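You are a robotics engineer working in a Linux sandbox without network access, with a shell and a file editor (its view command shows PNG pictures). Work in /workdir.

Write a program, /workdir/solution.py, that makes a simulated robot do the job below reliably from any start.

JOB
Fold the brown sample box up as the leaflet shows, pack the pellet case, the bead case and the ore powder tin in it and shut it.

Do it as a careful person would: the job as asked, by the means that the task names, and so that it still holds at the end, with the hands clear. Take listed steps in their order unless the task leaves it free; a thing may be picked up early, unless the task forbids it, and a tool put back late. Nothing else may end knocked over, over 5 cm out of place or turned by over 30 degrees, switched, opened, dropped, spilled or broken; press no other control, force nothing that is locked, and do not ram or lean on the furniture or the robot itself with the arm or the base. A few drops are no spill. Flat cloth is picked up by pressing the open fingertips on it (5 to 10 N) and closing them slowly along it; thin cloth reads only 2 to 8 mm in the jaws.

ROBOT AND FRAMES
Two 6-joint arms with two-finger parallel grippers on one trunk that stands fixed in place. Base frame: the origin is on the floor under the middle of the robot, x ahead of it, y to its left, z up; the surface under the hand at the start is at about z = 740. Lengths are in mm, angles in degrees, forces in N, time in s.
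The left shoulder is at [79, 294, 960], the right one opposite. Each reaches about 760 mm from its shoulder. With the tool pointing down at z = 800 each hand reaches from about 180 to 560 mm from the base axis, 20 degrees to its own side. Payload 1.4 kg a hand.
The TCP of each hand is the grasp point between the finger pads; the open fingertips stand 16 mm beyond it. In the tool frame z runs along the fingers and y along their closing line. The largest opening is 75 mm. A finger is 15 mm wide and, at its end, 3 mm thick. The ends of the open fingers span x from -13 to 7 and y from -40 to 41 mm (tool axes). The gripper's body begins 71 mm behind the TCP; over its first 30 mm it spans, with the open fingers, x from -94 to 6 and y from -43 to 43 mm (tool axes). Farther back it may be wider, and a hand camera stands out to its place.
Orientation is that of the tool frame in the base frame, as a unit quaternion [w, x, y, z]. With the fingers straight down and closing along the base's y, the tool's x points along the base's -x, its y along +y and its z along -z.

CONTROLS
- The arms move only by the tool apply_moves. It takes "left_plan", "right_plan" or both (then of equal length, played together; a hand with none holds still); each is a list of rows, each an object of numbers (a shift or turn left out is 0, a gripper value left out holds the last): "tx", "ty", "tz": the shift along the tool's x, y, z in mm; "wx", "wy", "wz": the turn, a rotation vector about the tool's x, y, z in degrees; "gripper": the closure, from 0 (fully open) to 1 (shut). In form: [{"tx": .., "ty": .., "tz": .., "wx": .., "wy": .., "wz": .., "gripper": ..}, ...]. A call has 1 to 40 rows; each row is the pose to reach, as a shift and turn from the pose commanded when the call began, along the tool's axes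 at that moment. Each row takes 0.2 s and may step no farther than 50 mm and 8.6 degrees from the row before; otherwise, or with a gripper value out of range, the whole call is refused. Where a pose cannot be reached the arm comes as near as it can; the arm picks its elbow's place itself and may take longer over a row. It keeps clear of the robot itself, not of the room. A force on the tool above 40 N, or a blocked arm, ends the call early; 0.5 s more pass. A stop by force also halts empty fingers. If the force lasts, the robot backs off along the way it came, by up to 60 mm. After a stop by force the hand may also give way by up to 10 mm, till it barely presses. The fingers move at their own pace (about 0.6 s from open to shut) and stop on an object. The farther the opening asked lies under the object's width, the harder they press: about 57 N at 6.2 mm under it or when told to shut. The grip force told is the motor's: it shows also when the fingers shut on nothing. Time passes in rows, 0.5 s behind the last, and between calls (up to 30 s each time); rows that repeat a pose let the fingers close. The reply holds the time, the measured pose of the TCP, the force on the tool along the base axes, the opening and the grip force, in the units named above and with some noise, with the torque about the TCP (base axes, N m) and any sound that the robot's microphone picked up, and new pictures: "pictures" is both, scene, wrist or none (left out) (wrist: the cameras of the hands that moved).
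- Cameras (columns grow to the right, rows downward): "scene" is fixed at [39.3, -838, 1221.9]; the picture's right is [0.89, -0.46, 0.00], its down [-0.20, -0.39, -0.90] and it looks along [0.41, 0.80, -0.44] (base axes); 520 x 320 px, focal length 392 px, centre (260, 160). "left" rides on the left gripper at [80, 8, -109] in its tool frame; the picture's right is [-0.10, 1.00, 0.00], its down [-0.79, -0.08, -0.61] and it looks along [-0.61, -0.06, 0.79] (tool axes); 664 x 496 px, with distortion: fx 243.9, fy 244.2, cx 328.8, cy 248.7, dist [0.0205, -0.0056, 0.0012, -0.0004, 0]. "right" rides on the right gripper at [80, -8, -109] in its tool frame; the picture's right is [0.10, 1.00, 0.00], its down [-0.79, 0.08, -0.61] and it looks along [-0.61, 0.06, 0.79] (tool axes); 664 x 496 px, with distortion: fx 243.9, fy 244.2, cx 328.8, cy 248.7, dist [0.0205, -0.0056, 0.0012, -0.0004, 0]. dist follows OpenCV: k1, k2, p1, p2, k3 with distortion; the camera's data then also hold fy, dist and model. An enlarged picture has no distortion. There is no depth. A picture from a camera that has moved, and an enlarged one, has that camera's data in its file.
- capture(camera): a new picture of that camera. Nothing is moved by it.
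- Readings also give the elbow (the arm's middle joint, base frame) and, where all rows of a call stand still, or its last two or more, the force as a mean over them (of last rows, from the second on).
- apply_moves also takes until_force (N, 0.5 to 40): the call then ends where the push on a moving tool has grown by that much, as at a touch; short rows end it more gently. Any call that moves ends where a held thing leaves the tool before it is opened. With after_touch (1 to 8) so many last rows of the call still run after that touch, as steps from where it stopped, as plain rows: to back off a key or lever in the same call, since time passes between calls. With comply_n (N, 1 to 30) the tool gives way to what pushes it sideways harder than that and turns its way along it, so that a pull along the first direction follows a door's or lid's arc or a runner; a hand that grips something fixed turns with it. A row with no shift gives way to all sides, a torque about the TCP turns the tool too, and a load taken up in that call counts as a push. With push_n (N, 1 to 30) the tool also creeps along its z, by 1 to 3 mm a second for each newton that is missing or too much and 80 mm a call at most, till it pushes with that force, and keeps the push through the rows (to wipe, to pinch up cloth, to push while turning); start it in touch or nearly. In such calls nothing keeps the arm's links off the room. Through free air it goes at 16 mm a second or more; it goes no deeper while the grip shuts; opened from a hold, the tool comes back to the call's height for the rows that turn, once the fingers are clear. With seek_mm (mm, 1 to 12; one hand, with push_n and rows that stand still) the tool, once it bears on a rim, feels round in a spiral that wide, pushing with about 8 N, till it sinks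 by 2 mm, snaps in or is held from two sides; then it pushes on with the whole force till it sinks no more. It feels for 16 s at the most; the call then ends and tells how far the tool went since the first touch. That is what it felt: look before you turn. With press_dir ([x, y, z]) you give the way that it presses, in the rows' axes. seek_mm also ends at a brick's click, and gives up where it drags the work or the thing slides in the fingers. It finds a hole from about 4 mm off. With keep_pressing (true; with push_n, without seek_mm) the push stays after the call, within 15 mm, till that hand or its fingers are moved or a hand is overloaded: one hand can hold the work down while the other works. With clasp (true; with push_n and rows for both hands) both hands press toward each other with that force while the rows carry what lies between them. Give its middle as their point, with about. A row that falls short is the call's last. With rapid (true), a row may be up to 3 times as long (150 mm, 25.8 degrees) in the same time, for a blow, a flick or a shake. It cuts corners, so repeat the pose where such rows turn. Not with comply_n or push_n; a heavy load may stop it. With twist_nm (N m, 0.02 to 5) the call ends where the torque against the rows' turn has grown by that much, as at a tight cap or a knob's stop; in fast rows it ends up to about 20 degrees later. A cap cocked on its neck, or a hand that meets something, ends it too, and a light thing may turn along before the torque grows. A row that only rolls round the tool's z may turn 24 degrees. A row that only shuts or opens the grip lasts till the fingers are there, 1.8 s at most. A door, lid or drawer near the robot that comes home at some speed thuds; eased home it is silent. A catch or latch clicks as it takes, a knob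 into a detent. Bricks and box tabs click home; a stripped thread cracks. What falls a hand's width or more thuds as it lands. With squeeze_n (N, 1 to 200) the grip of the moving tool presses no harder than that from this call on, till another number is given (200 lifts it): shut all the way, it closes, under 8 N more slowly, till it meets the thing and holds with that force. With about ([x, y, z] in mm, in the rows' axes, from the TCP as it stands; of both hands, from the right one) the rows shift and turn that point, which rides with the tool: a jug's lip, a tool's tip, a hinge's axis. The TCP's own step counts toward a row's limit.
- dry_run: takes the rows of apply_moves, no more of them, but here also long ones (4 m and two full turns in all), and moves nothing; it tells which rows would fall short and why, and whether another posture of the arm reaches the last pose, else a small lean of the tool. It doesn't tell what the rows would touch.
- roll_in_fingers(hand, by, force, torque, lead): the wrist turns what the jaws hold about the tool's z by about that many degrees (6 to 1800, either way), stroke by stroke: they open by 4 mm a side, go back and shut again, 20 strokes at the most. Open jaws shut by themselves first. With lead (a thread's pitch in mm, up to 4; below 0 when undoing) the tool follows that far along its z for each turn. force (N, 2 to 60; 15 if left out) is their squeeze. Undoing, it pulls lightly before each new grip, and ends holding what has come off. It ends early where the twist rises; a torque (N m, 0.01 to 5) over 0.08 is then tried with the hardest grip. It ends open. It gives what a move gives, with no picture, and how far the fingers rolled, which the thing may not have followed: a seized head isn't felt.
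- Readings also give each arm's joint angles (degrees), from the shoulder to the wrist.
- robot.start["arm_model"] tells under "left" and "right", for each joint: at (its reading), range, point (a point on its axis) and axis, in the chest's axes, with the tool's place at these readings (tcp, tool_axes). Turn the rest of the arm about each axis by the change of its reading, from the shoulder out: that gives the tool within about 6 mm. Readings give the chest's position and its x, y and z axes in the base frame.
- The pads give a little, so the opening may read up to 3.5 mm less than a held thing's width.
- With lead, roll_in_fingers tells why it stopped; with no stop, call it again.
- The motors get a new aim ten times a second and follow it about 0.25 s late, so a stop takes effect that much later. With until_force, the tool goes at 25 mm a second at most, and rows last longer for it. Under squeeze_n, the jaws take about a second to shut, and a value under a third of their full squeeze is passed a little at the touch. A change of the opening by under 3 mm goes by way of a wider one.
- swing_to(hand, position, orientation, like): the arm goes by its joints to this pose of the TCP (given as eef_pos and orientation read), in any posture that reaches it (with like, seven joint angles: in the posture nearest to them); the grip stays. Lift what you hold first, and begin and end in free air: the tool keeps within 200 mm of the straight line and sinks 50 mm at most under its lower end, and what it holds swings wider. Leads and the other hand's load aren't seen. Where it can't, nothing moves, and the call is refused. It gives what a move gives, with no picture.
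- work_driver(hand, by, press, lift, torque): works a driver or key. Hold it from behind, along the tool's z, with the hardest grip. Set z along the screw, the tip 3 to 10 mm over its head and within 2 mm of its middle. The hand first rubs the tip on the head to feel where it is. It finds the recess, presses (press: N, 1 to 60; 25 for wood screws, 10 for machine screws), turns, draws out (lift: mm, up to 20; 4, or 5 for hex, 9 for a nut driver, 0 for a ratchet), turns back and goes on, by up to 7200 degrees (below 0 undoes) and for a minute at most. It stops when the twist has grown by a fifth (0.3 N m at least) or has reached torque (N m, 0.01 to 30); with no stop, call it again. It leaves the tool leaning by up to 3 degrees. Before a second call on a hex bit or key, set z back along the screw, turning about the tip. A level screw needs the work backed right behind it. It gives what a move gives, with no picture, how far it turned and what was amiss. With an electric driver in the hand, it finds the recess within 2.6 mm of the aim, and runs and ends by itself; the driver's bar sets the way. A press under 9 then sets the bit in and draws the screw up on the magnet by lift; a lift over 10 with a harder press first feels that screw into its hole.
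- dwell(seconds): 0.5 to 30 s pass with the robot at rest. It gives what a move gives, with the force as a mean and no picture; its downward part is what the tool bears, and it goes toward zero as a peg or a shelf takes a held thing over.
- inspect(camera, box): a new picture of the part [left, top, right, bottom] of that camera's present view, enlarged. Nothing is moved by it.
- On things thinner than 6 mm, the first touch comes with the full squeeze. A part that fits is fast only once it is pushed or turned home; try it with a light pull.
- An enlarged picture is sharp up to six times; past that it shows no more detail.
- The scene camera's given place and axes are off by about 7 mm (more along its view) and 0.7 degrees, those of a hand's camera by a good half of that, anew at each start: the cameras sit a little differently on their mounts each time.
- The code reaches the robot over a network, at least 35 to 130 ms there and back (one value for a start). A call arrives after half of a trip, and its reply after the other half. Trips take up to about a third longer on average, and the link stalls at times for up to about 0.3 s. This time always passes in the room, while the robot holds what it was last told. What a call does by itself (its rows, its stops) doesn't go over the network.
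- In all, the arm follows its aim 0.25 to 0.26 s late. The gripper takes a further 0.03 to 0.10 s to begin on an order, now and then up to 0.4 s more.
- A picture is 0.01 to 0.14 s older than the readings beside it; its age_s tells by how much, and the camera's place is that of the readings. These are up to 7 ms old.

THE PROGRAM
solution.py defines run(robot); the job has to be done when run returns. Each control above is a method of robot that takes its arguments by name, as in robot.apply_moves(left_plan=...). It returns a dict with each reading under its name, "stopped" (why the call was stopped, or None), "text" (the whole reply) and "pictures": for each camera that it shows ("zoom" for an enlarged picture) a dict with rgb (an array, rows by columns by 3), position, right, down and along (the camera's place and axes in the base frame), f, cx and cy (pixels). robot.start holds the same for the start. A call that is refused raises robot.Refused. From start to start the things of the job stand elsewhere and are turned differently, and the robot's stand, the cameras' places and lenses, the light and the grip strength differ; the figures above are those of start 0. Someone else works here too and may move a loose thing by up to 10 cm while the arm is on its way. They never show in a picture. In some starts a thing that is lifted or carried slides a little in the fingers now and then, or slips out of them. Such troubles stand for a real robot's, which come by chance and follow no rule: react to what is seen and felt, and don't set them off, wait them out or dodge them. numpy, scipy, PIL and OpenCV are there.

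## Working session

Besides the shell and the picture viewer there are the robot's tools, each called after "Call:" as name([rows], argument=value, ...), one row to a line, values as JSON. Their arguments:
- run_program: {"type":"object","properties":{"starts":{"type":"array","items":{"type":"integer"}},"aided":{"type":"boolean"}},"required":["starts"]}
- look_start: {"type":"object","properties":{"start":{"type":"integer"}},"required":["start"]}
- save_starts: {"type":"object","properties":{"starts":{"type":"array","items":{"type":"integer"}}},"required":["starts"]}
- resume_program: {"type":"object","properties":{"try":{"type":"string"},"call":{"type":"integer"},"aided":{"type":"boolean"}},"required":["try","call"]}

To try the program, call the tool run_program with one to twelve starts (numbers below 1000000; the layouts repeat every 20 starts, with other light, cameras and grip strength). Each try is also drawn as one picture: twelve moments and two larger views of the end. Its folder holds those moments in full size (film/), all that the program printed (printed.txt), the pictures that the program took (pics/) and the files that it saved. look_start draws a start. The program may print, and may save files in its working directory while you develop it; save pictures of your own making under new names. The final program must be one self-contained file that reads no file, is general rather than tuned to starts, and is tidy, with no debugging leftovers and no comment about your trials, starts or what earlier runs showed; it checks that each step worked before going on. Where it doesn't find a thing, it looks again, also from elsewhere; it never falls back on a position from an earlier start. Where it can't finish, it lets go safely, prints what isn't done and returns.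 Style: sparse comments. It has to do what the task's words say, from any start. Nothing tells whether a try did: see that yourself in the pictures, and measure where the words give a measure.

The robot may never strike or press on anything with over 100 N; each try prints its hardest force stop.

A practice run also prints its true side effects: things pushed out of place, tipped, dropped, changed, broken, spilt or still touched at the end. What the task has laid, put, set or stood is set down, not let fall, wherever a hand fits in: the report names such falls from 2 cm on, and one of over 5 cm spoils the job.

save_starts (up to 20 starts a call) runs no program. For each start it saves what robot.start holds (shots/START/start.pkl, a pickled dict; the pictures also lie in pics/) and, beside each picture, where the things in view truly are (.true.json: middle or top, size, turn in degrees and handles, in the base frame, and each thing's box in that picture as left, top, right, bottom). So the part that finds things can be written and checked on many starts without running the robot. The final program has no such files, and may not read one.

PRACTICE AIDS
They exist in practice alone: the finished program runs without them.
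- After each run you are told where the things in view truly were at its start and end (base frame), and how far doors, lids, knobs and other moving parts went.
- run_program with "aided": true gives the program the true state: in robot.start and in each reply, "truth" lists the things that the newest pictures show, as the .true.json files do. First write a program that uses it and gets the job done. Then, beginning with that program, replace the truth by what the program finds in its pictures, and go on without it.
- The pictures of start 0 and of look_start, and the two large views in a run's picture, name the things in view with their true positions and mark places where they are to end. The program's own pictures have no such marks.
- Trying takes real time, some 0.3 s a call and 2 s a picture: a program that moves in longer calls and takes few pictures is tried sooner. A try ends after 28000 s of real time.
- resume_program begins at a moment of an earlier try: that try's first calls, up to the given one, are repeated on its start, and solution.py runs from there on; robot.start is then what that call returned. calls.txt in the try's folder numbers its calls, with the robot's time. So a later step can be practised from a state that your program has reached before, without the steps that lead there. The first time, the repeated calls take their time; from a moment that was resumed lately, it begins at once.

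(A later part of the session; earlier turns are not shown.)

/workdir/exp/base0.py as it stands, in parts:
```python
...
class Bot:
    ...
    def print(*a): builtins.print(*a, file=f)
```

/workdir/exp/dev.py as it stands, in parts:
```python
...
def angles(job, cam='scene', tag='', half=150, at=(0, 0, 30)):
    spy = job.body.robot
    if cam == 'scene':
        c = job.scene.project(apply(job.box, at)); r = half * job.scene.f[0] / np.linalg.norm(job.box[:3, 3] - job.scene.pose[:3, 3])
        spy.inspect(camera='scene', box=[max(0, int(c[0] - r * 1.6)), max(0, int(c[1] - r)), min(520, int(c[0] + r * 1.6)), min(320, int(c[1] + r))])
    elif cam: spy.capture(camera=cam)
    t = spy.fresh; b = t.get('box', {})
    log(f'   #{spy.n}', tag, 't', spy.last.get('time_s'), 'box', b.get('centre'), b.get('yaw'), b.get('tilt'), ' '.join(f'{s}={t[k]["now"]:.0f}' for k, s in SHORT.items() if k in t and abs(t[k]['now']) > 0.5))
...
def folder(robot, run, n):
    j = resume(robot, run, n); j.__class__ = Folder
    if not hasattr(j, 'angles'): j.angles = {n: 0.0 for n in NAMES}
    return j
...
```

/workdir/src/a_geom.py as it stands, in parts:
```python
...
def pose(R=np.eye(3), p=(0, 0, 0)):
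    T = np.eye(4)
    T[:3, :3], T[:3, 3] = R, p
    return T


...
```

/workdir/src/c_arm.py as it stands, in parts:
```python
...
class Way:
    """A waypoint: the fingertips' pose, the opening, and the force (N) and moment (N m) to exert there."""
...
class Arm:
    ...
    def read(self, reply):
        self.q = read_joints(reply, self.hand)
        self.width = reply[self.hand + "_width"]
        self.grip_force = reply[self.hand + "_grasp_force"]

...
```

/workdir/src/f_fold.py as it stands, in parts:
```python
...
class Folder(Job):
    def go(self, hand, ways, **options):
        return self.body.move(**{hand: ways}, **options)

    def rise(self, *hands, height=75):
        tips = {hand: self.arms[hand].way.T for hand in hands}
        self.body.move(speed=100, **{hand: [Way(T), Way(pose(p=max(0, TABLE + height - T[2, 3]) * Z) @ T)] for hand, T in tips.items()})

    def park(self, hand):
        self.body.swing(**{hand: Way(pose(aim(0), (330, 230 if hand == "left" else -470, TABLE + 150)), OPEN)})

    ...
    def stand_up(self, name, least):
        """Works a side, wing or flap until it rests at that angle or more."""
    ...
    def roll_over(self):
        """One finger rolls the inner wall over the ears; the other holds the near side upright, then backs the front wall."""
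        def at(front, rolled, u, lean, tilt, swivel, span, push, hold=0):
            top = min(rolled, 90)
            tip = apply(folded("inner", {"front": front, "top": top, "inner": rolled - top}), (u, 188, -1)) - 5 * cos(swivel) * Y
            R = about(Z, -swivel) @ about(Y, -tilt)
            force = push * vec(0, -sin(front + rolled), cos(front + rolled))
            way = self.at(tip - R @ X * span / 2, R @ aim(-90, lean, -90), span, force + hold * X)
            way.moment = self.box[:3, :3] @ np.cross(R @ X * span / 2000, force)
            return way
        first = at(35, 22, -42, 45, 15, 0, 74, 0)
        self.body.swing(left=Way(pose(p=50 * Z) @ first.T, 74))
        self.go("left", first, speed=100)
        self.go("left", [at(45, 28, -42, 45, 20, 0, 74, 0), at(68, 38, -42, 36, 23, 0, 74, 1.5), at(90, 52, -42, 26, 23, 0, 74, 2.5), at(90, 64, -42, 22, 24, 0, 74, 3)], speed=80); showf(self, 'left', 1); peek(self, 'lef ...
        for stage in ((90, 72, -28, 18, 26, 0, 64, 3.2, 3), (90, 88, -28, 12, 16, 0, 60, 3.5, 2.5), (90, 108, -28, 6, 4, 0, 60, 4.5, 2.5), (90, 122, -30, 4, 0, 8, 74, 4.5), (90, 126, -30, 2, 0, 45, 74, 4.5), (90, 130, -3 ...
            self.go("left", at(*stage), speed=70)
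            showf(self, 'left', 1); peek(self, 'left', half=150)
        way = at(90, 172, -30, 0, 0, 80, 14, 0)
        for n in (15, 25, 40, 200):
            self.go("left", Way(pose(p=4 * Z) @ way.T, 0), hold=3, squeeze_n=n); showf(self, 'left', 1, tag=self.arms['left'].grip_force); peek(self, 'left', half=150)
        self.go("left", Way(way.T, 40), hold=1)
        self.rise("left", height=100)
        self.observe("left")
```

```bash
cd /workdir && cat exp/dev.py exp/e14.py exp/e15.py exp/e16.py exp/e3.py; cat tools/mk.sh tools/out.sh tools/pre.py tools/lib.py
```

```text
import pickle, json, time, builtins, os, traceback
np.set_printoptions(precision=1, suppress=True, linewidth=220)
def log(*a):
    with open('out.txt', 'a') as f: builtins.print(*a, file=f)
SHORT = {'right side':'Rs','left side':'Ls','right front ear':'Rfe','left front ear':'Lfe','right back ear':'Rbe','left back ear':'Lbe','front wall':'fw','wall top':'top','inner wall':'iw','back wall':'bw','lid':'lid','right lid wing':'Rw','left lid wing':'Lw','lid flap':'flap'}
def truth(r):
    t = r.get('truth') or []
    t = t['things'] if isinstance(t, dict) else t
    return {x['name'].replace('brown sample box ', '').replace('brown sample ', ''): x for x in t}
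class Spy:
    def __init__(self, robot, n=0):
        self._r, self.n, self.start, self.Refused, self.truth, self.last = robot, n, robot.start, robot.Refused, truth(robot.start), robot.start
    def __getattr__(self, name):
        if name.startswith('_'): raise AttributeError(name)
        def call(**kw):
            r = getattr(self._r, name)(**kw)
            self.n += 1
            if 'time_s' in r:
                self.last = r
                other = [l for l in r['text'].split('\n') if not l.startswith(('left_', 'right_', 'chest', 'time_s', 'stops so far', 'stopped in')) and 'joints allow' not in l]
                if other or r['stopped']: log(f'   #{self.n} >>', (r['stopped'] or '')[:90], other)
            if r.get('pictures'):
                self.fresh = truth(r); self.truth.update(self.fresh)
            return r
        return call
def mark(job, name=None):
    spy = job.body.robot; job.body.robot = None; job.scene.rgb = job.scene.rgb[:, :, :0]
    with open(f'state_{spy.n}.pkl', 'wb') as f: f.write(dumps(job))
    job.body.robot = spy
    if name: log(f'== mark {name}: call {spy.n}, t={spy.last.get("time_s")}')
def plain(o, memo):
    if isinstance(o, dict): return {k: plain(v, memo) for k, v in o.items()}
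    if isinstance(o, (list, tuple)): return type(o)(plain(v, memo) for v in o)
    if type(o).__name__ in globals() and hasattr(o, '__dict__'):
        if id(o) not in memo:
            memo[id(o)] = d = {'__c': type(o).__name__}
            d['d'] = plain(o.__dict__, memo)
        return memo[id(o)]
    return o
def rich(o, memo):
    if isinstance(o, dict) and '__c' in o:
        if id(o) not in memo:
            memo[id(o)] = x = object.__new__(globals()[o['__c']]); x.__dict__.update(rich(o['d'], memo))
        return memo[id(o)]
    if isinstance(o, dict): return {k: rich(v, memo) for k, v in o.items()}
    if isinstance(o, (list, tuple)): return type(o)(rich(v, memo) for v in o)
    return o
def dumps(o): return pickle.dumps(plain(o, {}))
def loads(path): return rich(pickle.load(open(path, 'rb')), {})
def resume(robot, run, n):
    import glob
    job = loads(glob.glob(f'/workdir/runs/{run}*/state_{n}.pkl')[0])
    job.body.robot = Spy(robot, n)
    return job
def show(job, h, tag=''):
    a = job.body.arms[h]; Bi = inverse(job.box); T = Bi @ a.tip(); W = Bi @ a.way.T
    log(f'#{job.body.robot.n}', tag, h[0], 'tip', T[:3, 3], 'err', T[:3, 3] - W[:3, 3], 'ang', round(apart(T, W)[1], 1), 'push', Bi[:3, :3] @ a.push(), 'w', a.width, 'ft', round(np.linalg.norm(job.body.robot.last[h + '_ft_force'])))
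def angles(job, cam='scene', tag='', half=150, at=(0, 0, 30)):
    spy = job.body.robot
    if cam == 'scene':
        c = job.scene.project(apply(job.box, at)); r = half * job.scene.f[0] / np.linalg.norm(job.box[:3, 3] - job.scene.pose[:3, 3])
        spy.inspect(camera='scene', box=[max(0, int(c[0] - r * 1.6)), max(0, int(c[1] - r)), min(520, int(c[0] + r * 1.6)), min(320, int(c[1] + r))])
    elif cam: spy.capture(camera=cam)
    t = spy.fresh; b = t.get('box', {})
    log(f'   #{spy.n}', tag, 't', spy.last.get('time_s'), 'box', b.get('centre'), b.get('yaw'), b.get('tilt'), ' '.join(f'{s}={t[k]["now"]:.0f}' for k, s in SHORT.items() if k in t and abs(t[k]['now']) > 0.5))
def state(spy):
    t = spy.fresh; b = t.get('box', {})
    return f't {spy.last.get("time_s")} box {b.get("centre")} {b.get("yaw")} {b.get("tilt")} ' + ' '.join(f'{s}={t[k]["now"]:g}' for k, s in SHORT.items() if k in t and abs(t[k]['now']) > 0.4)
def peek(job, cam, hand=None, off=(0, 0, 0), half=45, tag=''):
    spy = job.body.robot; hand = hand or cam
    p = apply(inverse(job.arms[cam].camera()) @ job.arms[hand].tip(), off)
    c = np.clip(p[:2] / p[2] * 244 + (329, 249), (half * 1.33, half), (663 - half * 1.33, 495 - half))
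    spy.inspect(camera=cam, box=[int(c[0] - half * 1.33), int(c[1] - half), int(c[0] + half * 1.33), int(c[1] + half)])
    log(f'   #{spy.n}', tag, state(spy)); mark(job)
def finger(job, point, R, width, side=-1, force=(0, 0, 0)):
    w = job.at(vec(*point) - side * R[:, 1] * width / 2, R, width, force)
    w.moment = np.cross(w.T[:3, 1] * side * width / 2000, w.force)
    return w
def showf(job, h, side=-1, tag=''):
    a = job.body.arms[h]; Bi = inverse(job.box); T = Bi @ a.tip(); W = Bi @ a.way.T; o = (0, side * a.width / 2, 0)
    log(f'#{job.body.robot.n}', tag, h[0], 'fin', apply(T, o), 'err', apply(T, o) - apply(W, o), 'ang', round(apart(T, W)[1], 1), 'push', Bi[:3, :3] @ a.push(), 'w', a.width, 'ft', round(np.linalg.norm(job.body.robot.last[h + '_ft_force'])))
Way.moment = np.zeros(3)
def true_box(job, off=(4.3, -2.3)):
    b = job.body.robot.truth['box']; job.box = on_table(vec(b['centre'][0] + off[0], b['centre'][1] + off[1], b['yaw'] + 180))
NAMES = {n: n.replace('far', 'left').replace('near', 'right').replace('wing', 'lid wing') for n in PANELS if n != 'floor'}
NAMES.update(front='front wall', top='wall top', inner='inner wall', back='back wall', flap='lid flap')
def true_observe(job, *hands, hinges=()):
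    spy = job.body.robot
    for h in hands:
        v = job.body.look(h)
        rec = dict(view=plain(v, {}), hand=h, box=job.box, angles=dict(job.angles), hinges=hinges, truth=dict(spy.truth), fresh=list(spy.fresh), balls=[a.balls(a.q, a.width) for a in job.arms.values()], tips=[(a.tip(), a.width) for a in job.arms.values()])
        pickle.dump(rec, open(f'obs_{spy.n}.pkl', 'wb'))
    true_box(job); job.angles.update({n: spy.truth[t]['now'] for n, t in NAMES.items() if t in spy.truth})
    log(f'   #{spy.n} OBS', state(spy)); mark(job)
def folder(robot, run, n):
    j = resume(robot, run, n); j.__class__ = Folder
    if not hasattr(j, 'angles'): j.angles = {n: 0.0 for n in NAMES}
    return j
Folder.observe = lambda *a, **k: true_observe(*a, **k)
def run(robot):
    j = folder(robot, '024', 51); j.stand_up('far side', 55)
    if abs(j.box[0, 3] - 385) > 12: j.slide(on_table((385, -135, table_place(j.box)[2])), dict(right=((0, 0), aim(0))))
    j.stand_up('near side', 55)
    j.body.swing(right=j.at((0, -150, 85), aim(90, 42, 90), 0))
    for side in SIDES:
        j.hold_side('left', side, 55); j.fold_ear('right', side, 'back', 168); j.release_side('left', side)
    j.body.swing(left=j.at((0, 150, 85), aim(-90, 42, -90), 0)); j.observe('left')
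    for side in SIDES:
        j.hold_side('right', side, -30); j.fold_ear('left', side, 'front', 145)
        if side == 'far': j.release_side('right', side)
    j.roll_over(); angles(j)
def run(robot):
    j = folder(robot, '031', 170)
    j.release_side('right', 'near'); j.hold_side('right', 'far', -30)
    j.raise_front()
    held = j.arms['right'].way; S = pose(p=(0, 40, 0))
    j.go('right', [Way(held.T), Way(S @ held.T), Way(S @ held.T, force=held.force)]); j.box = S @ j.box; j.observe('left')
    j.roll_over()
def run(robot):
    j = folder(robot, '038', 222); T = j.arms['left'].way.T
    def st(tag): showf(j, 'left', 1, tag=f"{tag} grip {j.arms['left'].grip_force}"); peek(j, 'left', half=70)
    j.go('left', Way(T, 0, -16 * Z), hold=2, squeeze_n=8); st('press')
    j.go('left', Way(T, 0, -16 * Z), hold=3, squeeze_n=4); st('4')
    j.go('left', [Way(T), Way(T, 20), Way(T, 40)], hold=1, squeeze_n=200 if 0 else 4); j.rise('left', height=100); j.observe('left')
    R = aim(-90, 10, -90)
    j.body.swing(left=j.at((-20, 86.3, 75), R, 50))
    j.go('left', [j.at((-20, 86.3, 56), R), j.at((-20, 86.3, 56), R, force=-10 * Z)]); st('10')
    j.go('left', [j.at((-20, 86.3, 56), R, force=-20 * Z)]); st('20')
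    j.rise('left', height=100); j.release_side('right', 'far'); j.observe('left'); j.park('left'); angles(j)
def run(robot):
    j = Job(Spy(robot)); t0 = time.process_time()
    j.find_blank(); log(table_place(j.box), time.process_time() - t0)
    at = j.at
    j.survey([dict(left=at((-20, 130, 110), aim(-50)), right=at((-20, -150, 120), aim(10))),
              dict(left=at((-20, 100, 70), aim(-110)), right=at((0, -220, 90), aim(80))),
              dict(left=at((0, 100, 90), aim(20)), right=at((0, -200, 60), aim(-70))),
              dict(left=at((0, 50, 40), aim(-60, 30, -60)), right=at((0, -170, 60), aim(30, 30, 30))),
              dict(left=at((20, 90, 50), aim(-50, 25, 10)), right=at((-20, -120, 70), aim(20, 25, 100)))])
    np.set_printoptions(precision=2)
    log(table_place(j.box), time.process_time() - t0, j.body.robot.truth['box'])
    for h in HANDS: log(j.arms[h].errors, j.arms[h].friction, j.arms[h].droop); log(np.array([t[0] * t[1] for t in j.arms[h].trails])); show(j, h)
    log(np.sqrt((j.calibration.fit[75:].reshape(-1, 6) ** 2).mean(1)))
    for h in HANDS: log(np.median([x for hh, x in j.calibration.mounts if hh == h], 0), np.std([x for hh, x in j.calibration.mounts if hh == h], 0))
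    mark(j, 'cal')
    np.set_printoptions(precision=1)
    b = j.body
    RL = aim(-60, 25, -70); RR = aim(90, 25, 0)
    b.swing(left=at((0, 50, 20), RL, 0), right=at((-146, -30, 20), RR, 0))
    b.move(left=[at((0, 50, 3), RL), at((0, 50, 3), RL, force=(0, 0, -18))], right=at((-146, -30, 5), RR), speed=30); show(j, 'left'); show(j, 'right')
    b.move(right=at((-146, -30, 0), RR, force=(0, 0, -1)), speed=15); show(j, 'right')
    b.move(right=at((-138, -30, 0), RR, force=(1, 0, -1)), speed=15); show(j, 'right')
    b.move(right=at((-138, -30, 0), RR, force=(4, 0, 0)), speed=15); show(j, 'right'); angles(j, half=90, at=(-80, 0, 30))
    for a in (10, 20, 35, 50, 70, 90):
        c, s = np.cos(np.radians(a)), np.sin(np.radians(a))
        f = 4 if a < 40 else 1
        b.move(right=at((-84.4 - 53.5 * c, -30, 53.5 * s if a < 40 else 35), RR, force=(f, 0, 0)), speed=15); show(j, 'right', a); angles(j, half=90, at=(-80, 0, 30))
    b.move(right=at((-150, -30, 40), RR)); angles(j, half=90, at=(-80, 0, 30))
    for k in (3, 10, 30):
        b.robot.dwell(seconds=k); angles(j, half=90, at=(-80, 0, 30))
#!/bin/bash
cd /workdir; cat src/*.py exp/dev.py exp/$1.py > solution.py; python3 -m py_compile solution.py; date +%T
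#!/bin/bash
cd /workdir; d=$(ls -d runs/* | sort | tail -1); echo $d $(date +%T); cat $d/out.txt; rm -f pics/m.png; n=$(ls $d/pics/*${1:-zoom}.png 2>/dev/null| wc -l); [ $n -gt 0 ] && python3 tools/mont.py pics/m.png ${2:-4} $(ls $d/pics/*${1:-zoom}.png | tail -${3:-16}); true
# kinematic pre-check: python3 tools/pre.py eN [leaflet foot x]
import sys
exec(open('/workdir/tools/lib.py').read())
exec(compile(open(f'/workdir/exp/{sys.argv[1]}.py').read(),sys.argv[1],'exec'))
FOOT=float(sys.argv[2]) if len(sys.argv)>2 else 560
true_box=log=show=showf=peek=angles=mark=lambda *a,**k:None
class Fake:
    Refused=ValueError; n=0; truth={k:dict(now=15) for k in SHORT}
    def __init__(s,job): s.j=job; s.q={h:a.sent.copy() for h,a in job.arms.items()}; s.w={h:a.width for h,a in job.arms.items()}
    def apply_moves(s,**kw):
        A=s.j.arms; plans={h:kw[h+'_plan'] for h in HANDS if h+'_plan' in kw}; O={h:A[h].chain.forward(s.q[h])[0] for h in plans}; P=dict(O); g=[]
        for k in range(len(list(plans.values())[0])):
            for h,p in plans.items():
                r=p[k]; T=O[h]@nudge([r[x] for x in ('tx','ty','tz','wx','wy','wz')]); d=apart(T,P[h]); P[h]=T
                if d[0]>50 or d[1]>8.6: print('  STEP',h,d)
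                s.q[h],m=A[h].chain.solve(T,s.q[h]); s.w[h]=75*(1-r['gripper'])
            B=[A[h].balls(s.q[h],s.w[h]) for h in HANDS]
            g.append((gap_arms(*B),min(map(gap_platform,B)),min(gap_leaflet(b,FOOT) for b in B)))
        s.n+=1; g=np.min(g,0)
        ln=[f.lineno for f in traceback.extract_stack() if f.filename==sys.argv[1] or 'f_fold' in f.filename]
        if (g<(15,22,10)).any(): print('line',ln,'arms/platform/leaflet',g)
        r=dict(stopped=None,text='')
        for h in HANDS: r.update({h+'_joint angles':np.insert(A[h].wanted,2,0),h+'_width':s.w[h] or 60,h+'_grasp_force':20})
        s.r=r; return r
    def dwell(s,**k): return s.r
def resume(robot,run,n):
    j=loads(glob.glob(f'/workdir/runs/{run}*/state_{n}.pkl')[0]); j.body.robot=Fake(j); return j
_cmd=Arm.command; worst={}
def cmd(a,q,way):
    c=_cmd(a,q,way); d=apart(a.chain.forward(q)[0],a.chain.forward(c)[0]); m=max(d[0]/125,d[1]/21,np.abs(c-q).max()/10.3)
    ln=tuple(f.lineno for f in traceback.extract_stack() if f.filename==sys.argv[1])
    if m>max(1,worst.get(ln,0)): worst[ln]=m
    return c
Arm.command=cmd
def true_observe(j,*h,hinges=()):
    for n in hinges:
        k=seen[n]=seen.get(n,-1)+1
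        j.angles[n]=75 if 'ear' in n else 46 if n=='front' else (0,33,68,92)[min(k,3)]
seen={}
_jf=Arm.joints_for
def jf(a,T,near):
    q,m=_jf(a,T,near); st=traceback.extract_stack()
    ln=tuple(f.lineno for f in st if f.filename==sys.argv[1] or 'f_fold' in f.filename)
    if st[-2].name=='move' and m>max(1,worst.get(ln,0)): worst[ln]=round(float(m),1)
    return q,m
Arm.joints_for=jf
run(None); print('checked; leads over limit:',worst)
import glob
for f in sorted(glob.glob('/workdir/src/*.py'))+['/workdir/exp/dev.py']: exec(compile(open(f).read(),f,'exec'))
def start(s): return pickle.load(open(f'/workdir/shots/{s}/start.pkl','rb'))
def things(s):
    th={}
    for c in ['scene','right','left']:
        for t in json.load(open(f'/workdir/shots/{s}/pics/000_{c}.true.json'))['things']: th[t['name'].replace('brown sample ','')]=t
    return th
log=print
def gap_arms(a,b):
    return (np.linalg.norm(a[0][:,None]-b[0][None],axis=2)-a[1][:,None]-b[1][None]).min()
def gap_platform(a):
    d=np.maximum(np.maximum(vec(-200,-440,790)-a[0],a[0]-vec(160,440,850)),0)
    return (np.linalg.norm(d,axis=1)-a[1]).min()
def gap_leaflet(a,foot):
    return ((vec(foot,0,740)-a[0])@unit((290,0,-136))-a[1]).min()
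```

```bash
cd /workdir && cat src/d_calib.py; cat runs/040_start0/out.txt; ls runs/040_start0 runs/040_start0/film | head -50
```

```text
# Half of the flat blank's outline in the box frame (origin under the floor's middle, y toward the front wall).
HALF_OUTLINE = np.array([
    (0, 199.2), (28, 199.2), (31, 202.1), (63, 202.1), (66, 199.2), (78.1, 199.2), (80.9, 148.6), (81, 143), (87, 143),
    (87.5, 145.2), (124.5, 145.2), (134.6, 125.2), (134.6, 85.5), (136.5, 85.5), (136.5, -85.5), (134.6, -85.5),
    (134.6, -125.2), (124.5, -145.2), (87.5, -145.2), (86, -149), (97.8, -156), (109.4, -170), (118.1, -185),
    (124, -197.5), (124, -284.8), (80, -302.3), (80, -309), (74.5, -309), (62.8, -353.5), (0, -353.5)])
OUTLINE = np.vstack([HALF_OUTLINE, HALF_OUTLINE[-2:0:-1] * (-1, 1)])
# One finger's outline as its hand camera sees it, in the tool frame with the jaws shut.
FINGER_OUTLINE = np.array([(6.81, 22.82, -51), (6.37, 6.99, -12.17), (6.08, 2.35, 15.19), (5.26, -0.04, 15.61),
                           (-6.79, -0.44, 14.52), (-46.21, 1.57, -31)])


def along_edges(corners, spacing, margin=3.0):
    """Points along a closed polygon, with the direction of their edges."""
    points, directions = [], []
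    for a, b in zip(corners, np.roll(corners, -1, axis=0)):
        length = np.linalg.norm(b - a)
        if length > 2 * margin + 2:
            for s in np.linspace(margin, length - margin, max(2, int(length / spacing))):
                points.append(a + s * unit(b - a))
                directions.append(unit(b - a))
    return np.array(points), np.array(directions)


def across(view, camera, points, directions, reach):
    """Colour profiles across projected edges: pixels, normals, offsets along the normals, colours."""
    pixels = view.project(points, camera)
    tangents = view.project(points + directions, camera) - pixels
    tangents /= np.linalg.norm(tangents, axis=1, keepdims=True) + 1e-9
    normals = np.column_stack([-tangents[:, 1], tangents[:, 0]])
    offsets = np.arange(-reach - 4, reach + 4.01, 0.25)
    image, colours = view.rgb.astype(np.float32), 0
    for side in (-1, 0, 1):
        at = (pixels[:, None] + normals[:, None] * offsets[:, None] + side * tangents[:, None]).astype(np.float32)
        colours = colours + cv2.remap(image, at[..., 0], at[..., 1], cv2.INTER_LINEAR, borderMode=cv2.BORDER_REPLICATE) / 3
    return pixels, normals, offsets, colours


def is_card(rgb):
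    r, g, b = np.moveaxis(np.asarray(rgb, float) + 3, -1, 0)
    return (r > 45) & (r > 1.08 * g) & (r < 1.7 * g) & (g > 1.12 * b) & (r > 1.4 * b) & (r / g < 1.15 * g / b)


def measure_mount(arm, view):
    """The hand camera's offset on its mount, from the open fingers' outline, with the root of its information."""
    points, directions = [], []
    for side in (-1, 1):
        corners = (FINGER_OUTLINE + (0, arm.width / 2, 0)) * (1, side, 1)
        for a, b, shares in zip(corners, corners[1:], (np.linspace(0.15, 0.92, 14), np.linspace(0.1, 0.9, 10), [0.5] * 3,
                                                       (0.3, 0.5, 0.7), np.linspace(0.1, 0.9, 10))):
            points += [a + s * (b - a) for s in shares]
            directions += [side * unit(b - a)] * len(shares)
    points, directions, x = np.array(points), np.array(directions), np.zeros(6)
    every = np.arange(len(points))
    for reach in (12, 6, 3, 2):
        pixels, normals, offsets, colours = across(view, MOUNT[arm.hand] @ nudge(x), points, directions, reach)
        slope = ndimage.gaussian_filter1d(colours.mean(2), 3, axis=1, order=1)
        best = slope[:, 16:-16].argmax(1) + 16
        found, good = pixels + normals * offsets[best, None], slope[every, best] > 1.0

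        def misfit(x):
            gaps = ((view.project(points, MOUNT[arm.hand] @ nudge(x)) - found) * normals).sum(1)
            return np.r_[gaps[good] / 0.3, x / ERROR_SPREAD[1]]
        x = least_squares(misfit, x, loss="soft_l1").x
    return x


def search_blank(views):
    """The flat blank's rough place, by matching its shape to the brown in the pictures."""
    cell = 6.0
    xs, ys = np.arange(-200, 1000, cell), np.arange(-1000, 600, cell)
    grid = np.stack(np.meshgrid(xs, ys, [TABLE], indexing="ij"), -1)[:, :, 0]
    evidence = np.zeros(grid.shape[:2], np.float32)
    for view in views:
        pixels = view.project(grid).astype(np.float32)
        colours = cv2.remap(cv2.GaussianBlur(view.rgb, (0, 0), 1), pixels[..., 0], pixels[..., 1], cv2.INTER_LINEAR)
        evidence += np.where(is_card(colours), 1, -1.0 * (colours.max(2) > 60))
    best = (-np.inf, None)
    for yaw in range(-60, 61, 3):
        shape = np.zeros((141, 141), np.uint8)
        cv2.fillPoly(shape, [np.round((OUTLINE @ about(Z, yaw)[:2, :2].T)[:, ::-1] / cell + 70).astype(np.int32)], 1)
        kernel = 2 * shape.astype(np.float32) - cv2.dilate(shape, np.ones((11, 11), np.uint8))
        score = cv2.filter2D(evidence, -1, kernel, borderType=cv2.BORDER_CONSTANT) / shape.sum()
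        i, j = np.unravel_index(score.argmax(), score.shape)
        if score[i, j] > best[0]:
            best = score[i, j], pose(about(Z, yaw), (xs[i], ys[j], TABLE))
    return best


def camera_over_blank(view, guess):
    """The camera's pose in the flat blank's frame, with its covariance, or None."""
    flat, directions = along_edges(OUTLINE, 4)
    directions = np.column_stack([directions, np.zeros(len(flat))])
    near = ((guess[:2, 3] - flat) * np.cross(Z, directions)[:, :2]).sum(1) > 0
    points = np.column_stack([flat, np.where(near, CARD / 2, CARD)])
    every, x = np.arange(len(points)), np.zeros(6)
    for reach in (30, 20, 12, 6, 3, 2):
        pixels, normals, offsets, colours = across(view, guess @ nudge(x), points, directions, reach)
        slope = ndimage.gaussian_filter1d(colours[..., 0] - colours[..., 1], 4, axis=1, order=1)
        inner, outer = np.roll(colours, -14, axis=1), np.roll(colours, 14, axis=1)
        slope *= is_card(inner) & (outer[..., 1] > 1.1 * outer[..., 0] + 2)
        best = slope[:, 16:-16].argmax(1) + 16
        found, good = pixels + normals * offsets[best, None], (slope[every, best] > 1.0) & view.inside(pixels, 6)
        if good.sum() < 50:
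            return None

        def misfit(x):
            gaps = ((view.project(points, guess @ nudge(x)) - found) * normals).sum(1)
            return np.r_[(gaps / np.where(near, 1.0, 0.35))[good], x / vec(20, 20, 20, 5, 5, 5) * max(1, reach / 2)]
        fit = least_squares(misfit, x, loss="soft_l1")
        x = fit.x
    if np.median(np.abs(fit.fun)) > 1:
        return None
    return guess @ nudge(x), 4 * np.linalg.inv(fit.jac.T @ fit.jac)


def on_table(x):
    return pose(about(Z, x[2]), (x[0], x[1], TABLE))


def table_place(T):
    return vec(T[0, 3], T[1, 3], np.degrees(np.arctan2(T[1, 0], T[0, 0])))


class Calibration:
    """Fits both arms' errors and the blank's places to all pictures of the flat blank."""

    def __init__(self, arms):
        self.arms, self.sights, self.mounts, self.places = arms, [], [], []

    def add(self, hand, view):
        arm = self.arms[hand]
        seen = camera_over_blank(view, inverse(on_table(self.places[-1])) @ arm.camera())
        if arm.width > 60:
            self.mounts.append((hand, measure_mount(arm, view)))
        if seen:
            spread = seen[1] + np.diag(vec(0.25, 0.25, 0.25, 0.06, 0.06, 0.06) ** 2)
            self.sights.append((hand, arm.q, arm.heading, len(self.places) - 1, seen[0], np.linalg.inv(np.linalg.cholesky(spread))))
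        return bool(seen)

    def solve(self):
        tips = vec((0, -OPEN / 2, 16), (0, OPEN / 2, 16))
        mounts = {hand: np.median([x for h, x in self.mounts if h == hand], axis=0) for hand, _ in self.mounts}

        def unpack(x):
            return dict(zip(HANDS, ERROR_MEAN + x[:72].reshape(2, 6, 6) * ERROR_SPREAD)), x[72:].reshape(-1, 3)

        def misfit(x):
            errors, places = unpack(x)
            parts = [x[:72], (places - self.places).ravel() / 100]
            for hand, q, heading, place, seen, weight in self.sights:
                arm = self.arms[hand]
                gap = inverse(on_table(places[place]) @ seen) @ arm.tool(q, heading, errors[hand]) @ arm.mount(errors[hand])
                parts.append(weight @ np.r_[gap[:3, 3], np.degrees(cv2.Rodrigues(gap[:3, :3])[0][:, 0])])
            for hand, seen in mounts.items():
                gap = apply(inverse(self.arms[hand].mount(errors[hand])), tips) - apply(inverse(MOUNT[hand] @ nudge(seen)), tips)
                parts.append((gap / (0.3, 0.3, 0.8)).ravel())
            return np.concatenate(parts)

        known = [(self.arms[hand].errors - ERROR_MEAN) / ERROR_SPREAD for hand in HANDS]
        fit = least_squares(misfit, np.r_[np.ravel(known), np.ravel(self.places)], method="lm", ftol=1e-3)
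        errors, places = unpack(fit.x)
        self.places = list(places)
        for hand in HANDS:
            self.arms[hand].errors = errors[hand]
        self.fit = fit.fun
        return on_table(places[-1])
   #223 >>  ['heard: click, click']
#223 press grip 9.7 l fin [-40.7  75.5  15.4] err [-10.4  -0.6  -4.6] ang 3.7 push [  0.7   1.2 -14.6] w 10.8 ft 12
   #224  t 405.3 box [367.0, -99.0, 741.0] -177.0 0 Rs=88.8 Ls=90.7 Rfe=89.8 Rbe=88 Lbe=87.9 fw=90.3 top=80.6 iw=99.9
#225 4 grip 5.3 l fin [-41.3  75.6  13.9] err [-11.   -0.5  -6.1] ang 3.5 push [  0.6   1.3 -14. ] w 10.8 ft 12
   #226  t 406.8 box [367.0, -99.0, 741.0] -177.0 0 Rs=88.8 Ls=90.7 Rfe=89.8 Rbe=88 Lbe=87.9 fw=90.3 top=80.6 iw=99.8
   #229 OBS t 411.6 box [367.0, -98.0, 741.0] -177.0 0 Rs=88.8 Ls=90.7 Rfe=89.6 Rbe=88 Lbe=87.9 fw=89.6 top=80 iw=99.1
#231 10 grip 0.1 l fin [ 2.7 83.8 56.8] err [-2.2 -2.5  0.8] ang 0.8 push [  0.1   0.  -13.4] w 49.9 ft 14
   #232  t 418.7 box [366.0, -98.0, 741.0] -177.0 0 Rs=88.8 Ls=90.7 Rfe=89.6 Rbe=88 Lbe=87.9 fw=89.6 top=80 iw=99.1
#233 20 grip 0.0 l fin [ 1.3 84.5 55.9] err [-3.6 -1.8 -0.1] ang 0.8 push [  0.    0.2 -23.1] w 49.9 ft 23
   #234  t 420.1 box [366.0, -98.0, 741.0] -177.0 0 Rs=88.8 Ls=90.7 Rfe=89.6 Rbe=88 Lbe=87.9 fw=89.6 top=80 iw=99.1
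   #238 OBS t 426.1 box [367.0, -96.0, 741.0] -178.0 0 Rs=88.8 Ls=90.7 Rfe=89.6 Rbe=88 Lbe=87.9 fw=89.6 top=80 iw=99.1
   #240  t 431.6 box [367.0, -96.0, 741.0] -178.0 0 Rs=89 Ls=91 Rfe=90 Rbe=88 Lbe=88 fw=90 top=80 iw=99
runs/040_start0:
calls.txt
film
film.png
obs_229.pkl
obs_238.pkl
out.txt
pics
printed.txt
solution.py
state_224.pkl
state_226.pkl
state_229.pkl
state_232.pkl
state_234.pkl
state_238.pkl

runs/040_start0/film:
00_403s.png
01_403s.png
02_403s.png
03_425s.png
04_425s.png
05_425s.png
06_425s.png
07_425s.png
08_425s.png
09_432s.png
10_432s.png
11_432s.png
```

View /workdir/runs/040_start0/film.png

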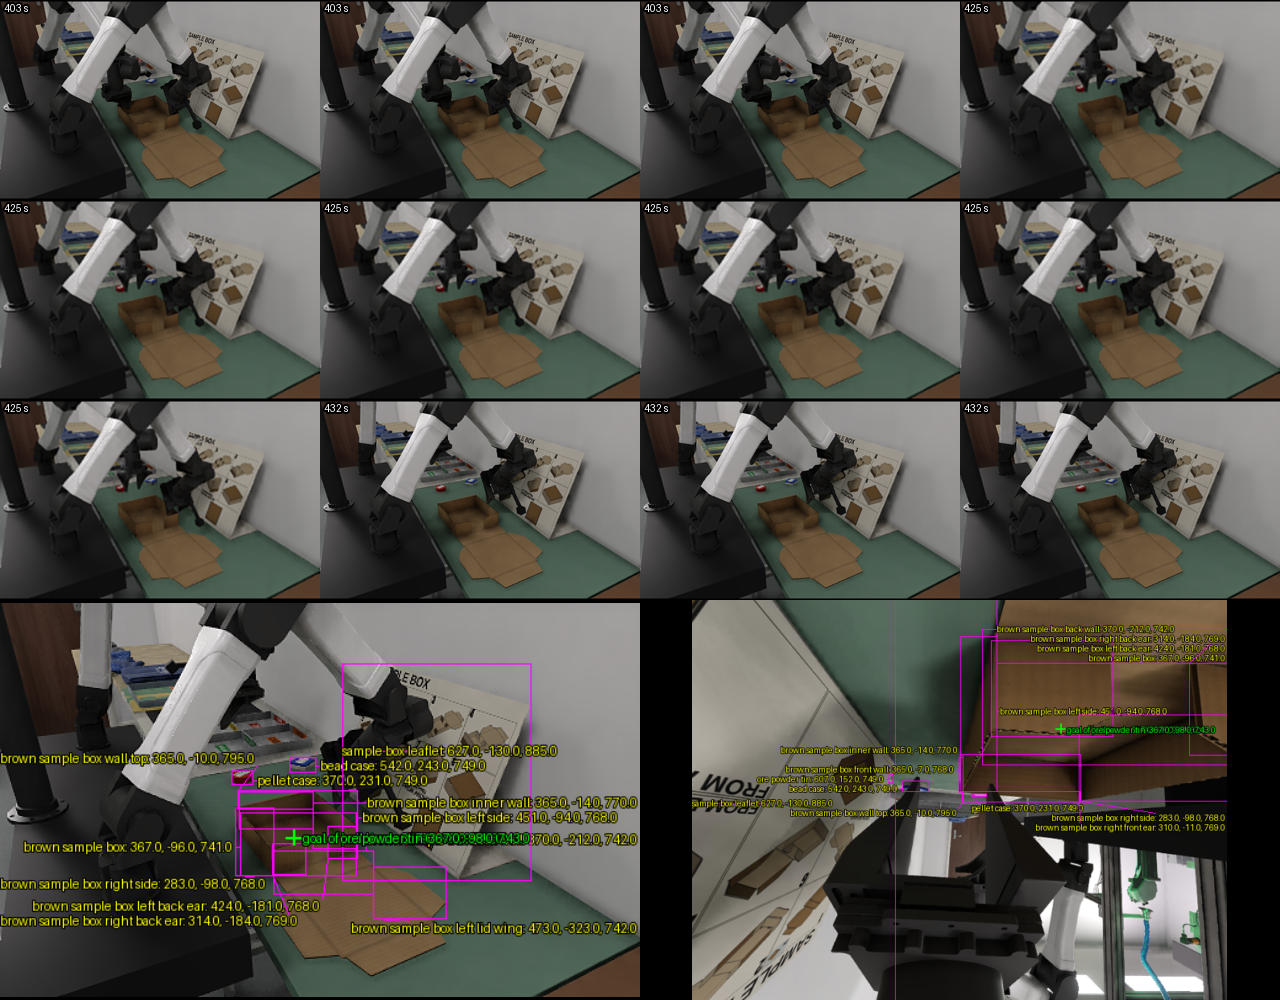

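```bash
cd /workdir && ls pics; python3 - <<'E'
import json
t=json.load(open('/workdir/shots/0/pics/000_scene.true.json'))
for x in t['things']: print(x)
print([k for k in t if k!='things'])
E
```

```text
all_scene.png
m.png
m2.png
{'name': 'brown sample box', 'centre': [387.0, -86.0, 741.0], 'size': [168.0, 178.0, 3.0], 'yaw': -175.0, 'tilt': 0, 'foot_top_z': [740.0, 743.0], 'box': [199, 166, 295, 218]}
{'name': 'pellet case', 'centre': [370.0, 231.0, 749.0], 'size': [51.0, 51.0, 18.0], 'yaw': 29.0, 'tilt': 0, 'foot_top_z': [740.0, 758.0], 'box': [188, 136, 205, 147]}
{'name': 'brown sample box inside', 'top': [387.0, -88.0, 743.0], 'size': [141.0, 141.0], 'yaw': -175.0}
{'name': 'bead case', 'centre': [542.0, 243.0, 749.0], 'size': [49.0, 49.0, 18.0], 'yaw': -145.0, 'tilt': 0, 'foot_top_z': [740.0, 758.0], 'box': [235, 125, 256, 137]}
{'name': 'ore powder tin', 'centre': [607.0, 152.0, 749.0], 'size': [51.0, 51.0, 18.0], 'yaw': -128.0, 'tilt': 0, 'foot_top_z': [740.0, 758.0], 'box': [269, 131, 280, 142]}
{'name': 'brown sample box inner wall', 'centre': [371.0, 88.0, 741.0], 'handles': [[369.0, 106.0, 741.0]], 'moves': 'turns', 'axis': [1.0, 0.09, 0.0], 'pivot': [373.0, 62.0, 741.0], 'now': -0.0, 'shut_open': [90.0, 0.0], 'box': [183, 152, 243, 173]}
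{'name': 'brown sample box right side', 'centre': [277.0, -96.0, 741.0], 'moves': 'turns', 'axis': [-0.09, 1.0, 0.0], 'pivot': [303.0, -94.0, 741.0], 'now': -0.0, 'shut_open': [90.0, 0.0], 'box': [179, 183, 232, 225]}
{'name': 'brown sample box right front ear', 'centre': [266.0, 18.0, 741.0], 'handles': [[268.0, 41.0, 741.0]], 'moves': 'turns', 'axis': [1.0, 0.09, 0.0], 'pivot': [268.0, -11.0, 741.0], 'now': -0.0, 'shut_open': [90.0, 0.0], 'box': [173, 174, 198, 189]}
{'name': 'brown sample box wall top', 'centre': [374.0, 59.0, 741.0], 'moves': 'turns', 'axis': [1.0, 0.09, 0.0], 'pivot': [374.0, 56.0, 741.0], 'now': -0.0, 'shut_open': [90.0, 0.0], 'box': [190, 158, 244, 174]}
{'name': 'brown sample box front wall', 'centre': [376.0, 29.0, 741.0], 'moves': 'turns', 'axis': [1.0, 0.09, 0.0], 'pivot': [379.0, 3.0, 741.0], 'now': -0.0, 'shut_open': [90.0, 0.0], 'box': [189, 159, 255, 183]}
{'name': 'brown sample box right back ear', 'centre': [288.0, -211.0, 741.0], 'handles': [[294.0, -233.0, 741.0]], 'moves': 'turns', 'axis': [-1.0, -0.09, 0.0], 'pivot': [284.0, -181.0, 741.0], 'now': 0.0, 'shut_open': [90.0, 0.0], 'box': [211, 217, 245, 238]}
{'name': 'brown sample box left front ear', 'centre': [486.0, 39.0, 741.0], 'handles': [[474.0, 60.0, 741.0]], 'moves': 'turns', 'axis': [1.0, 0.09, 0.0], 'pivot': [490.0, 10.0, 741.0], 'now': -0.0, 'shut_open': [90.0, 0.0], 'box': [246, 155, 271, 166]}
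{'name': 'brown sample box back wall', 'centre': [398.0, -201.0, 741.0], 'moves': 'turns', 'axis': [-1.0, -0.09, 0.0], 'pivot': [395.0, -175.0, 741.0], 'now': -0.0, 'shut_open': [90.0, 0.0], 'box': [233, 195, 310, 231]}
{'name': 'brown sample box left side', 'centre': [497.0, -76.0, 741.0], 'moves': 'turns', 'axis': [0.09, -1.0, 0.0], 'pivot': [471.0, -78.0, 741.0], 'now': -0.0, 'shut_open': [90.0, 0.0], 'box': [257, 162, 312, 195]}
{'name': 'brown sample box right lid wing', 'centre': [308.0, -324.0, 741.0], 'handles': [[293.0, -338.0, 741.0]], 'moves': 'turns', 'axis': [-0.09, 1.0, 0.0], 'pivot': [329.0, -319.0, 741.0], 'now': 0.0, 'shut_open': [90.0, 0.0], 'box': [241, 231, 294, 281]}
{'name': 'brown sample box left back ear', 'centre': [508.0, -190.0, 741.0], 'handles': [[499.0, -214.0, 741.0]], 'moves': 'turns', 'axis': [-1.0, -0.09, 0.0], 'pivot': [506.0, -161.0, 741.0], 'now': 0.0, 'shut_open': [90.0, 0.0], 'box': [296, 189, 325, 207]}
['time_s']
```

```bash
cd /workdir && python3 - <<'E'
s=open('src/f_fold.py').read()
a=s.index("        for n in (15, 25, 40, 200):")
s=s[:a]+'''        pinch = pose(p=4 * Z) @ way.T
        self.go("left", Way(pinch, 0), hold=4, squeeze_n=200)
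        self.go("left", Way(pinch, 0, -16 * Z), hold=2, squeeze_n=8)
        self.go("left", [Way(pinch), Way(pinch, 20), Way(pinch, 40)], hold=1)
        self.rise("left", height=100)
        self.observe("left")
'''
open('src/f_fold.py','w').write(s)
E
cat > exp/e17.py <<'E'
def run(robot):
    j = folder(robot, '040', 238); j.park('left')
    for n in ('far wing', 'near wing', 'flap'):
        j.stand_up(n, 80)
    j.park('right'); angles(j, half=200, at=(0, -120, 30))
E
python3 tools/pre.py e17
```

```text
Traceback (most recent call last):
  File "/workdir/tools/pre.py", line 47, in <module>
    run(None); print('checked; leads over limit:',worst)
    ~~~^^^^^^
  File "e17", line 4, in run
    exec(compile(open(f'/workdir/exp/{sys.argv[1]}.py').read(),sys.argv[1],'exec'))
            ^^^^^^^^^^^^^^^^^
  File "/workdir/src/f_fold.py", line 124, in stand_up
    raise OutOfReach(f"the {name} does not stay up")
OutOfReach: the near wing does not stay up
```

```bash
cd /workdir && sed -i "s/75 if 'ear' in n else/75 if n.endswith(' ear') else/" tools/pre.py && python3 tools/pre.py e17
```

```text
checked; leads over limit: {}
```

```bash
cd /workdir && tools/mk.sh e17
```

```text
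03:05:23
```

Call:
resume_program(try="040_start0", call=238, aided=true)

```text
start 0: the program crashed; ended at 577 s after 74 calls; force stops 0; side effects: sample box lid is still touched; picture: runs/041_start0/film.png
truly, at the start (base frame, mm): brown sample box middle [387.0, -86.0, 741.0], turned -175.0 degrees; pellet case middle [370.0, 231.0, 749.0], turned 29.0 degrees; brown sample box inside top [387.0, -88.0, 743.0], turned -175.0 degrees; bead case middle [542.0, 243.0, 749.0], turned -145.0 degrees; ore powder tin middle [607.0, 152.0, 749.0], turned -128.0 degrees; brown sample box inner wall middle [371.0, 88.0, 741.0], turned to -0.0 degrees (shut 90.0, open 0.0); brown sample box right side middle [277.0, -96.0, 741.0], turned to -0.0 degrees (shut 90.0, open 0.0); brown sample box right front ear middle [266.0, 18.0, 741.0], turned to -0.0 degrees (shut 90.0, open 0.0); brown sample box wall top middle [374.0, 59.0, 741.0], turned to -0.0 degrees (shut 90.0, open 0.0); brown sample box front wall middle [376.0, 29.0, 741.0], turned to -0.0 degrees (shut 90.0, open 0.0); brown sample box right back ear middle [288.0, -211.0, 741.0], turned to 0.0 degrees (shut 90.0, open 0.0); brown sample box left front ear middle [486.0, 39.0, 741.0], turned to -0.0 degrees (shut 90.0, open 0.0); brown sample box back wall middle [398.0, -201.0, 741.0], turned to -0.0 degrees (shut 90.0, open 0.0); brown sample box left side middle [497.0, -76.0, 741.0], turned to -0.0 degrees (shut 90.0, open 0.0); brown sample box right lid wing middle [308.0, -324.0, 741.0], turned to 0.0 degrees (shut 90.0, open 0.0); brown sample box left back ear middle [508.0, -190.0, 741.0], turned to 0.0 degrees (shut 90.0, open 0.0)
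truly, at the end (base frame, mm): brown sample box middle [368.0, -97.0, 742.0], turned 175.0 degrees; pellet case middle [370.0, 231.0, 749.0], turned 29.0 degrees; brown sample box inside top [368.0, -98.0, 743.0], turned 175.0 degrees; bead case middle [542.0, 243.0, 749.0], turned -145.0 degrees; ore powder tin middle [607.0, 152.0, 749.0], turned -128.0 degrees; brown sample box right lid wing middle [249.0, -317.0, 742.0], turned to 0.3 degrees (shut 90.0, open 0.0); brown sample box lid middle [349.0, -322.0, 741.0], turned to 0.1 degrees (shut 90.0, open 0.0); brown sample box lid flap middle [340.0, -428.0, 742.0], turned to 0.3 degrees (shut 90.0, open 0.0); brown sample box right back ear middle [306.0, -179.0, 769.0], turned to 87.7 degrees (shut 90.0, open 0.0); brown sample box back wall middle [358.0, -212.0, 741.0], turned to -0.1 degrees (shut 90.0, open 0.0); brown sample box left lid wing middle [429.0, -333.0, 762.0], turned to 86.6 degrees (shut 90.0, open 0.0); brown sample box left back ear middle [415.0, -188.0, 768.0], turned to 87.7 degrees (shut 90.0, open 0.0); brown sample box right side middle [284.0, -89.0, 768.0], turned to 88.7 degrees (shut 90.0, open 0.0); brown sample box wall top middle [376.0, -11.0, 795.0], turned to 80.1 degrees (shut 90.0, open 0.0); brown sample box front wall middle [376.0, -8.0, 768.0], turned to 89.6 degrees (shut 90.0, open 0.0); brown sample box inner wall middle [376.0, -15.0, 770.0], turned to 99.0 degrees (shut 90.0, open 0.0)
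truly, parts that move: brown sample box inner wall turns from 90 (shut) to 0 (open) degrees: -0 at the start, -0 to 110.5 on the way, 99 at the end; brown sample box right side turns from 90 (shut) to 0 (open) degrees: -0 at the start, -0 to 88.8 on the way, 88.7 at the end; brown sample box right front ear turns from 90 (shut) to 0 (open) degrees: -0 at the start, -0 to 90 on the way, 89.6 at the end; brown sample box wall top turns from 90 (shut) to 0 (open) degrees: -0 at the start, -0 to 80.6 on the way, 80.1 at the end; brown sample box front wall turns from 90 (shut) to 0 (open) degrees: -0 at the start, -0 to 90.5 on the way, 89.6 at the end; brown sample box right back ear turns from 90 (shut) to 0 (open) degrees: 0 at the start, 0 to 88 on the way, 87.7 at the end; brown sample box left front ear turns from 90 (shut) to 0 (open) degrees: -0 at the start, -0 to -0 on the way, -0 at the end; brown sample box back wall turns from 90 (shut) to 0 (open) degrees: -0 at the start, -0.1 to 0.1 on the way, -0.1 at the end
Traceback (most recent call last):
  File "solution.py", line 742, in stand_up
    self.prise(name)
    ~~~~~~~~~~^^^^^^
  File "solution.py", line 694, in prise
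    jaws = self.straddle(name, inside)
  File "solution.py", line 681, in straddle
    self.go("right", [jaws.at(inside, CARD, -2.3, 74), jaws.at(inside, CARD, -2.3, 74, press=14, share=0.35)], speed=15)
    ~~~~~~~^^^^^^^^^^^^^^^^^^^^^^^^^^^^^^^^^^^^^^^^^^^^^^^^^^^^^^^^^^^^^^^^^^^^^^^^^^^^^^^^^^^^^^^^^^^^^^^^^^^^^^^^^^^^^
  File "solution.py", line 655, in go
    return self.body.move(**{hand: ways}, **options)
           ~~~~~~~~~~~~~~^^^^^^^^^^^^^^^^^^^^^^^^^^^
  File "solution.py", line 353, in move
    return self.play({hand: some[1:] + some[-1:] * hold for hand, some in rows.items()}, **options)
           ~~~~~~~~~^^^^^^^^^^^^^^^^^^^^^^^^^^^^^^^^^^^^^^^^^^^^^^^^^^^^^^^^^^^^^^^^^^^^^^^^^^^^^^^
  File "solution.py", line 328, in play
    raise Stopped("an arm was held up")
<run_path>.Stopped: an arm was held up

During handling of the above exception, another exception occurred:

Traceback (most recent call last):
  File "solution.py", line 929, in run
    j.stand_up(n, 80)
    ~~~~~~~~~~^^^^^^^
  File "solution.py", line 746, in stand_up
    self.go("right", Way(self.arms["right"].way.T, 74), hold=2)
    ~~~~~~~^^^^^^^^^^^^^^^^^^^^^^^^^^^^^^^^^^^^^^^^^^^^^^^^^^^^
  File "solution.py", line 655, in go
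    return self.body.move(**{hand: ways}, **options)
           ~~~~~~~~~~~~~~^^^^^^^^^^^^^^^^^^^^^^^^^^^
  File "solution.py", line 353, in move
    return self.play({hand: some[1:] + some[-1:] * hold for hand, some in rows.items()}, **options)
           ~~~~~~~~~^^^^^^^^^^^^^^^^^^^^^^^^^^^^^^^^^^^^^^^^^^^^^^^^^^^^^^^^^^^^^^^^^^^^^^^^^^^^^^^
  File "solution.py", line 328, in play
    raise Stopped("an arm was held up")
<run_path>.Stopped: an arm was held up
```

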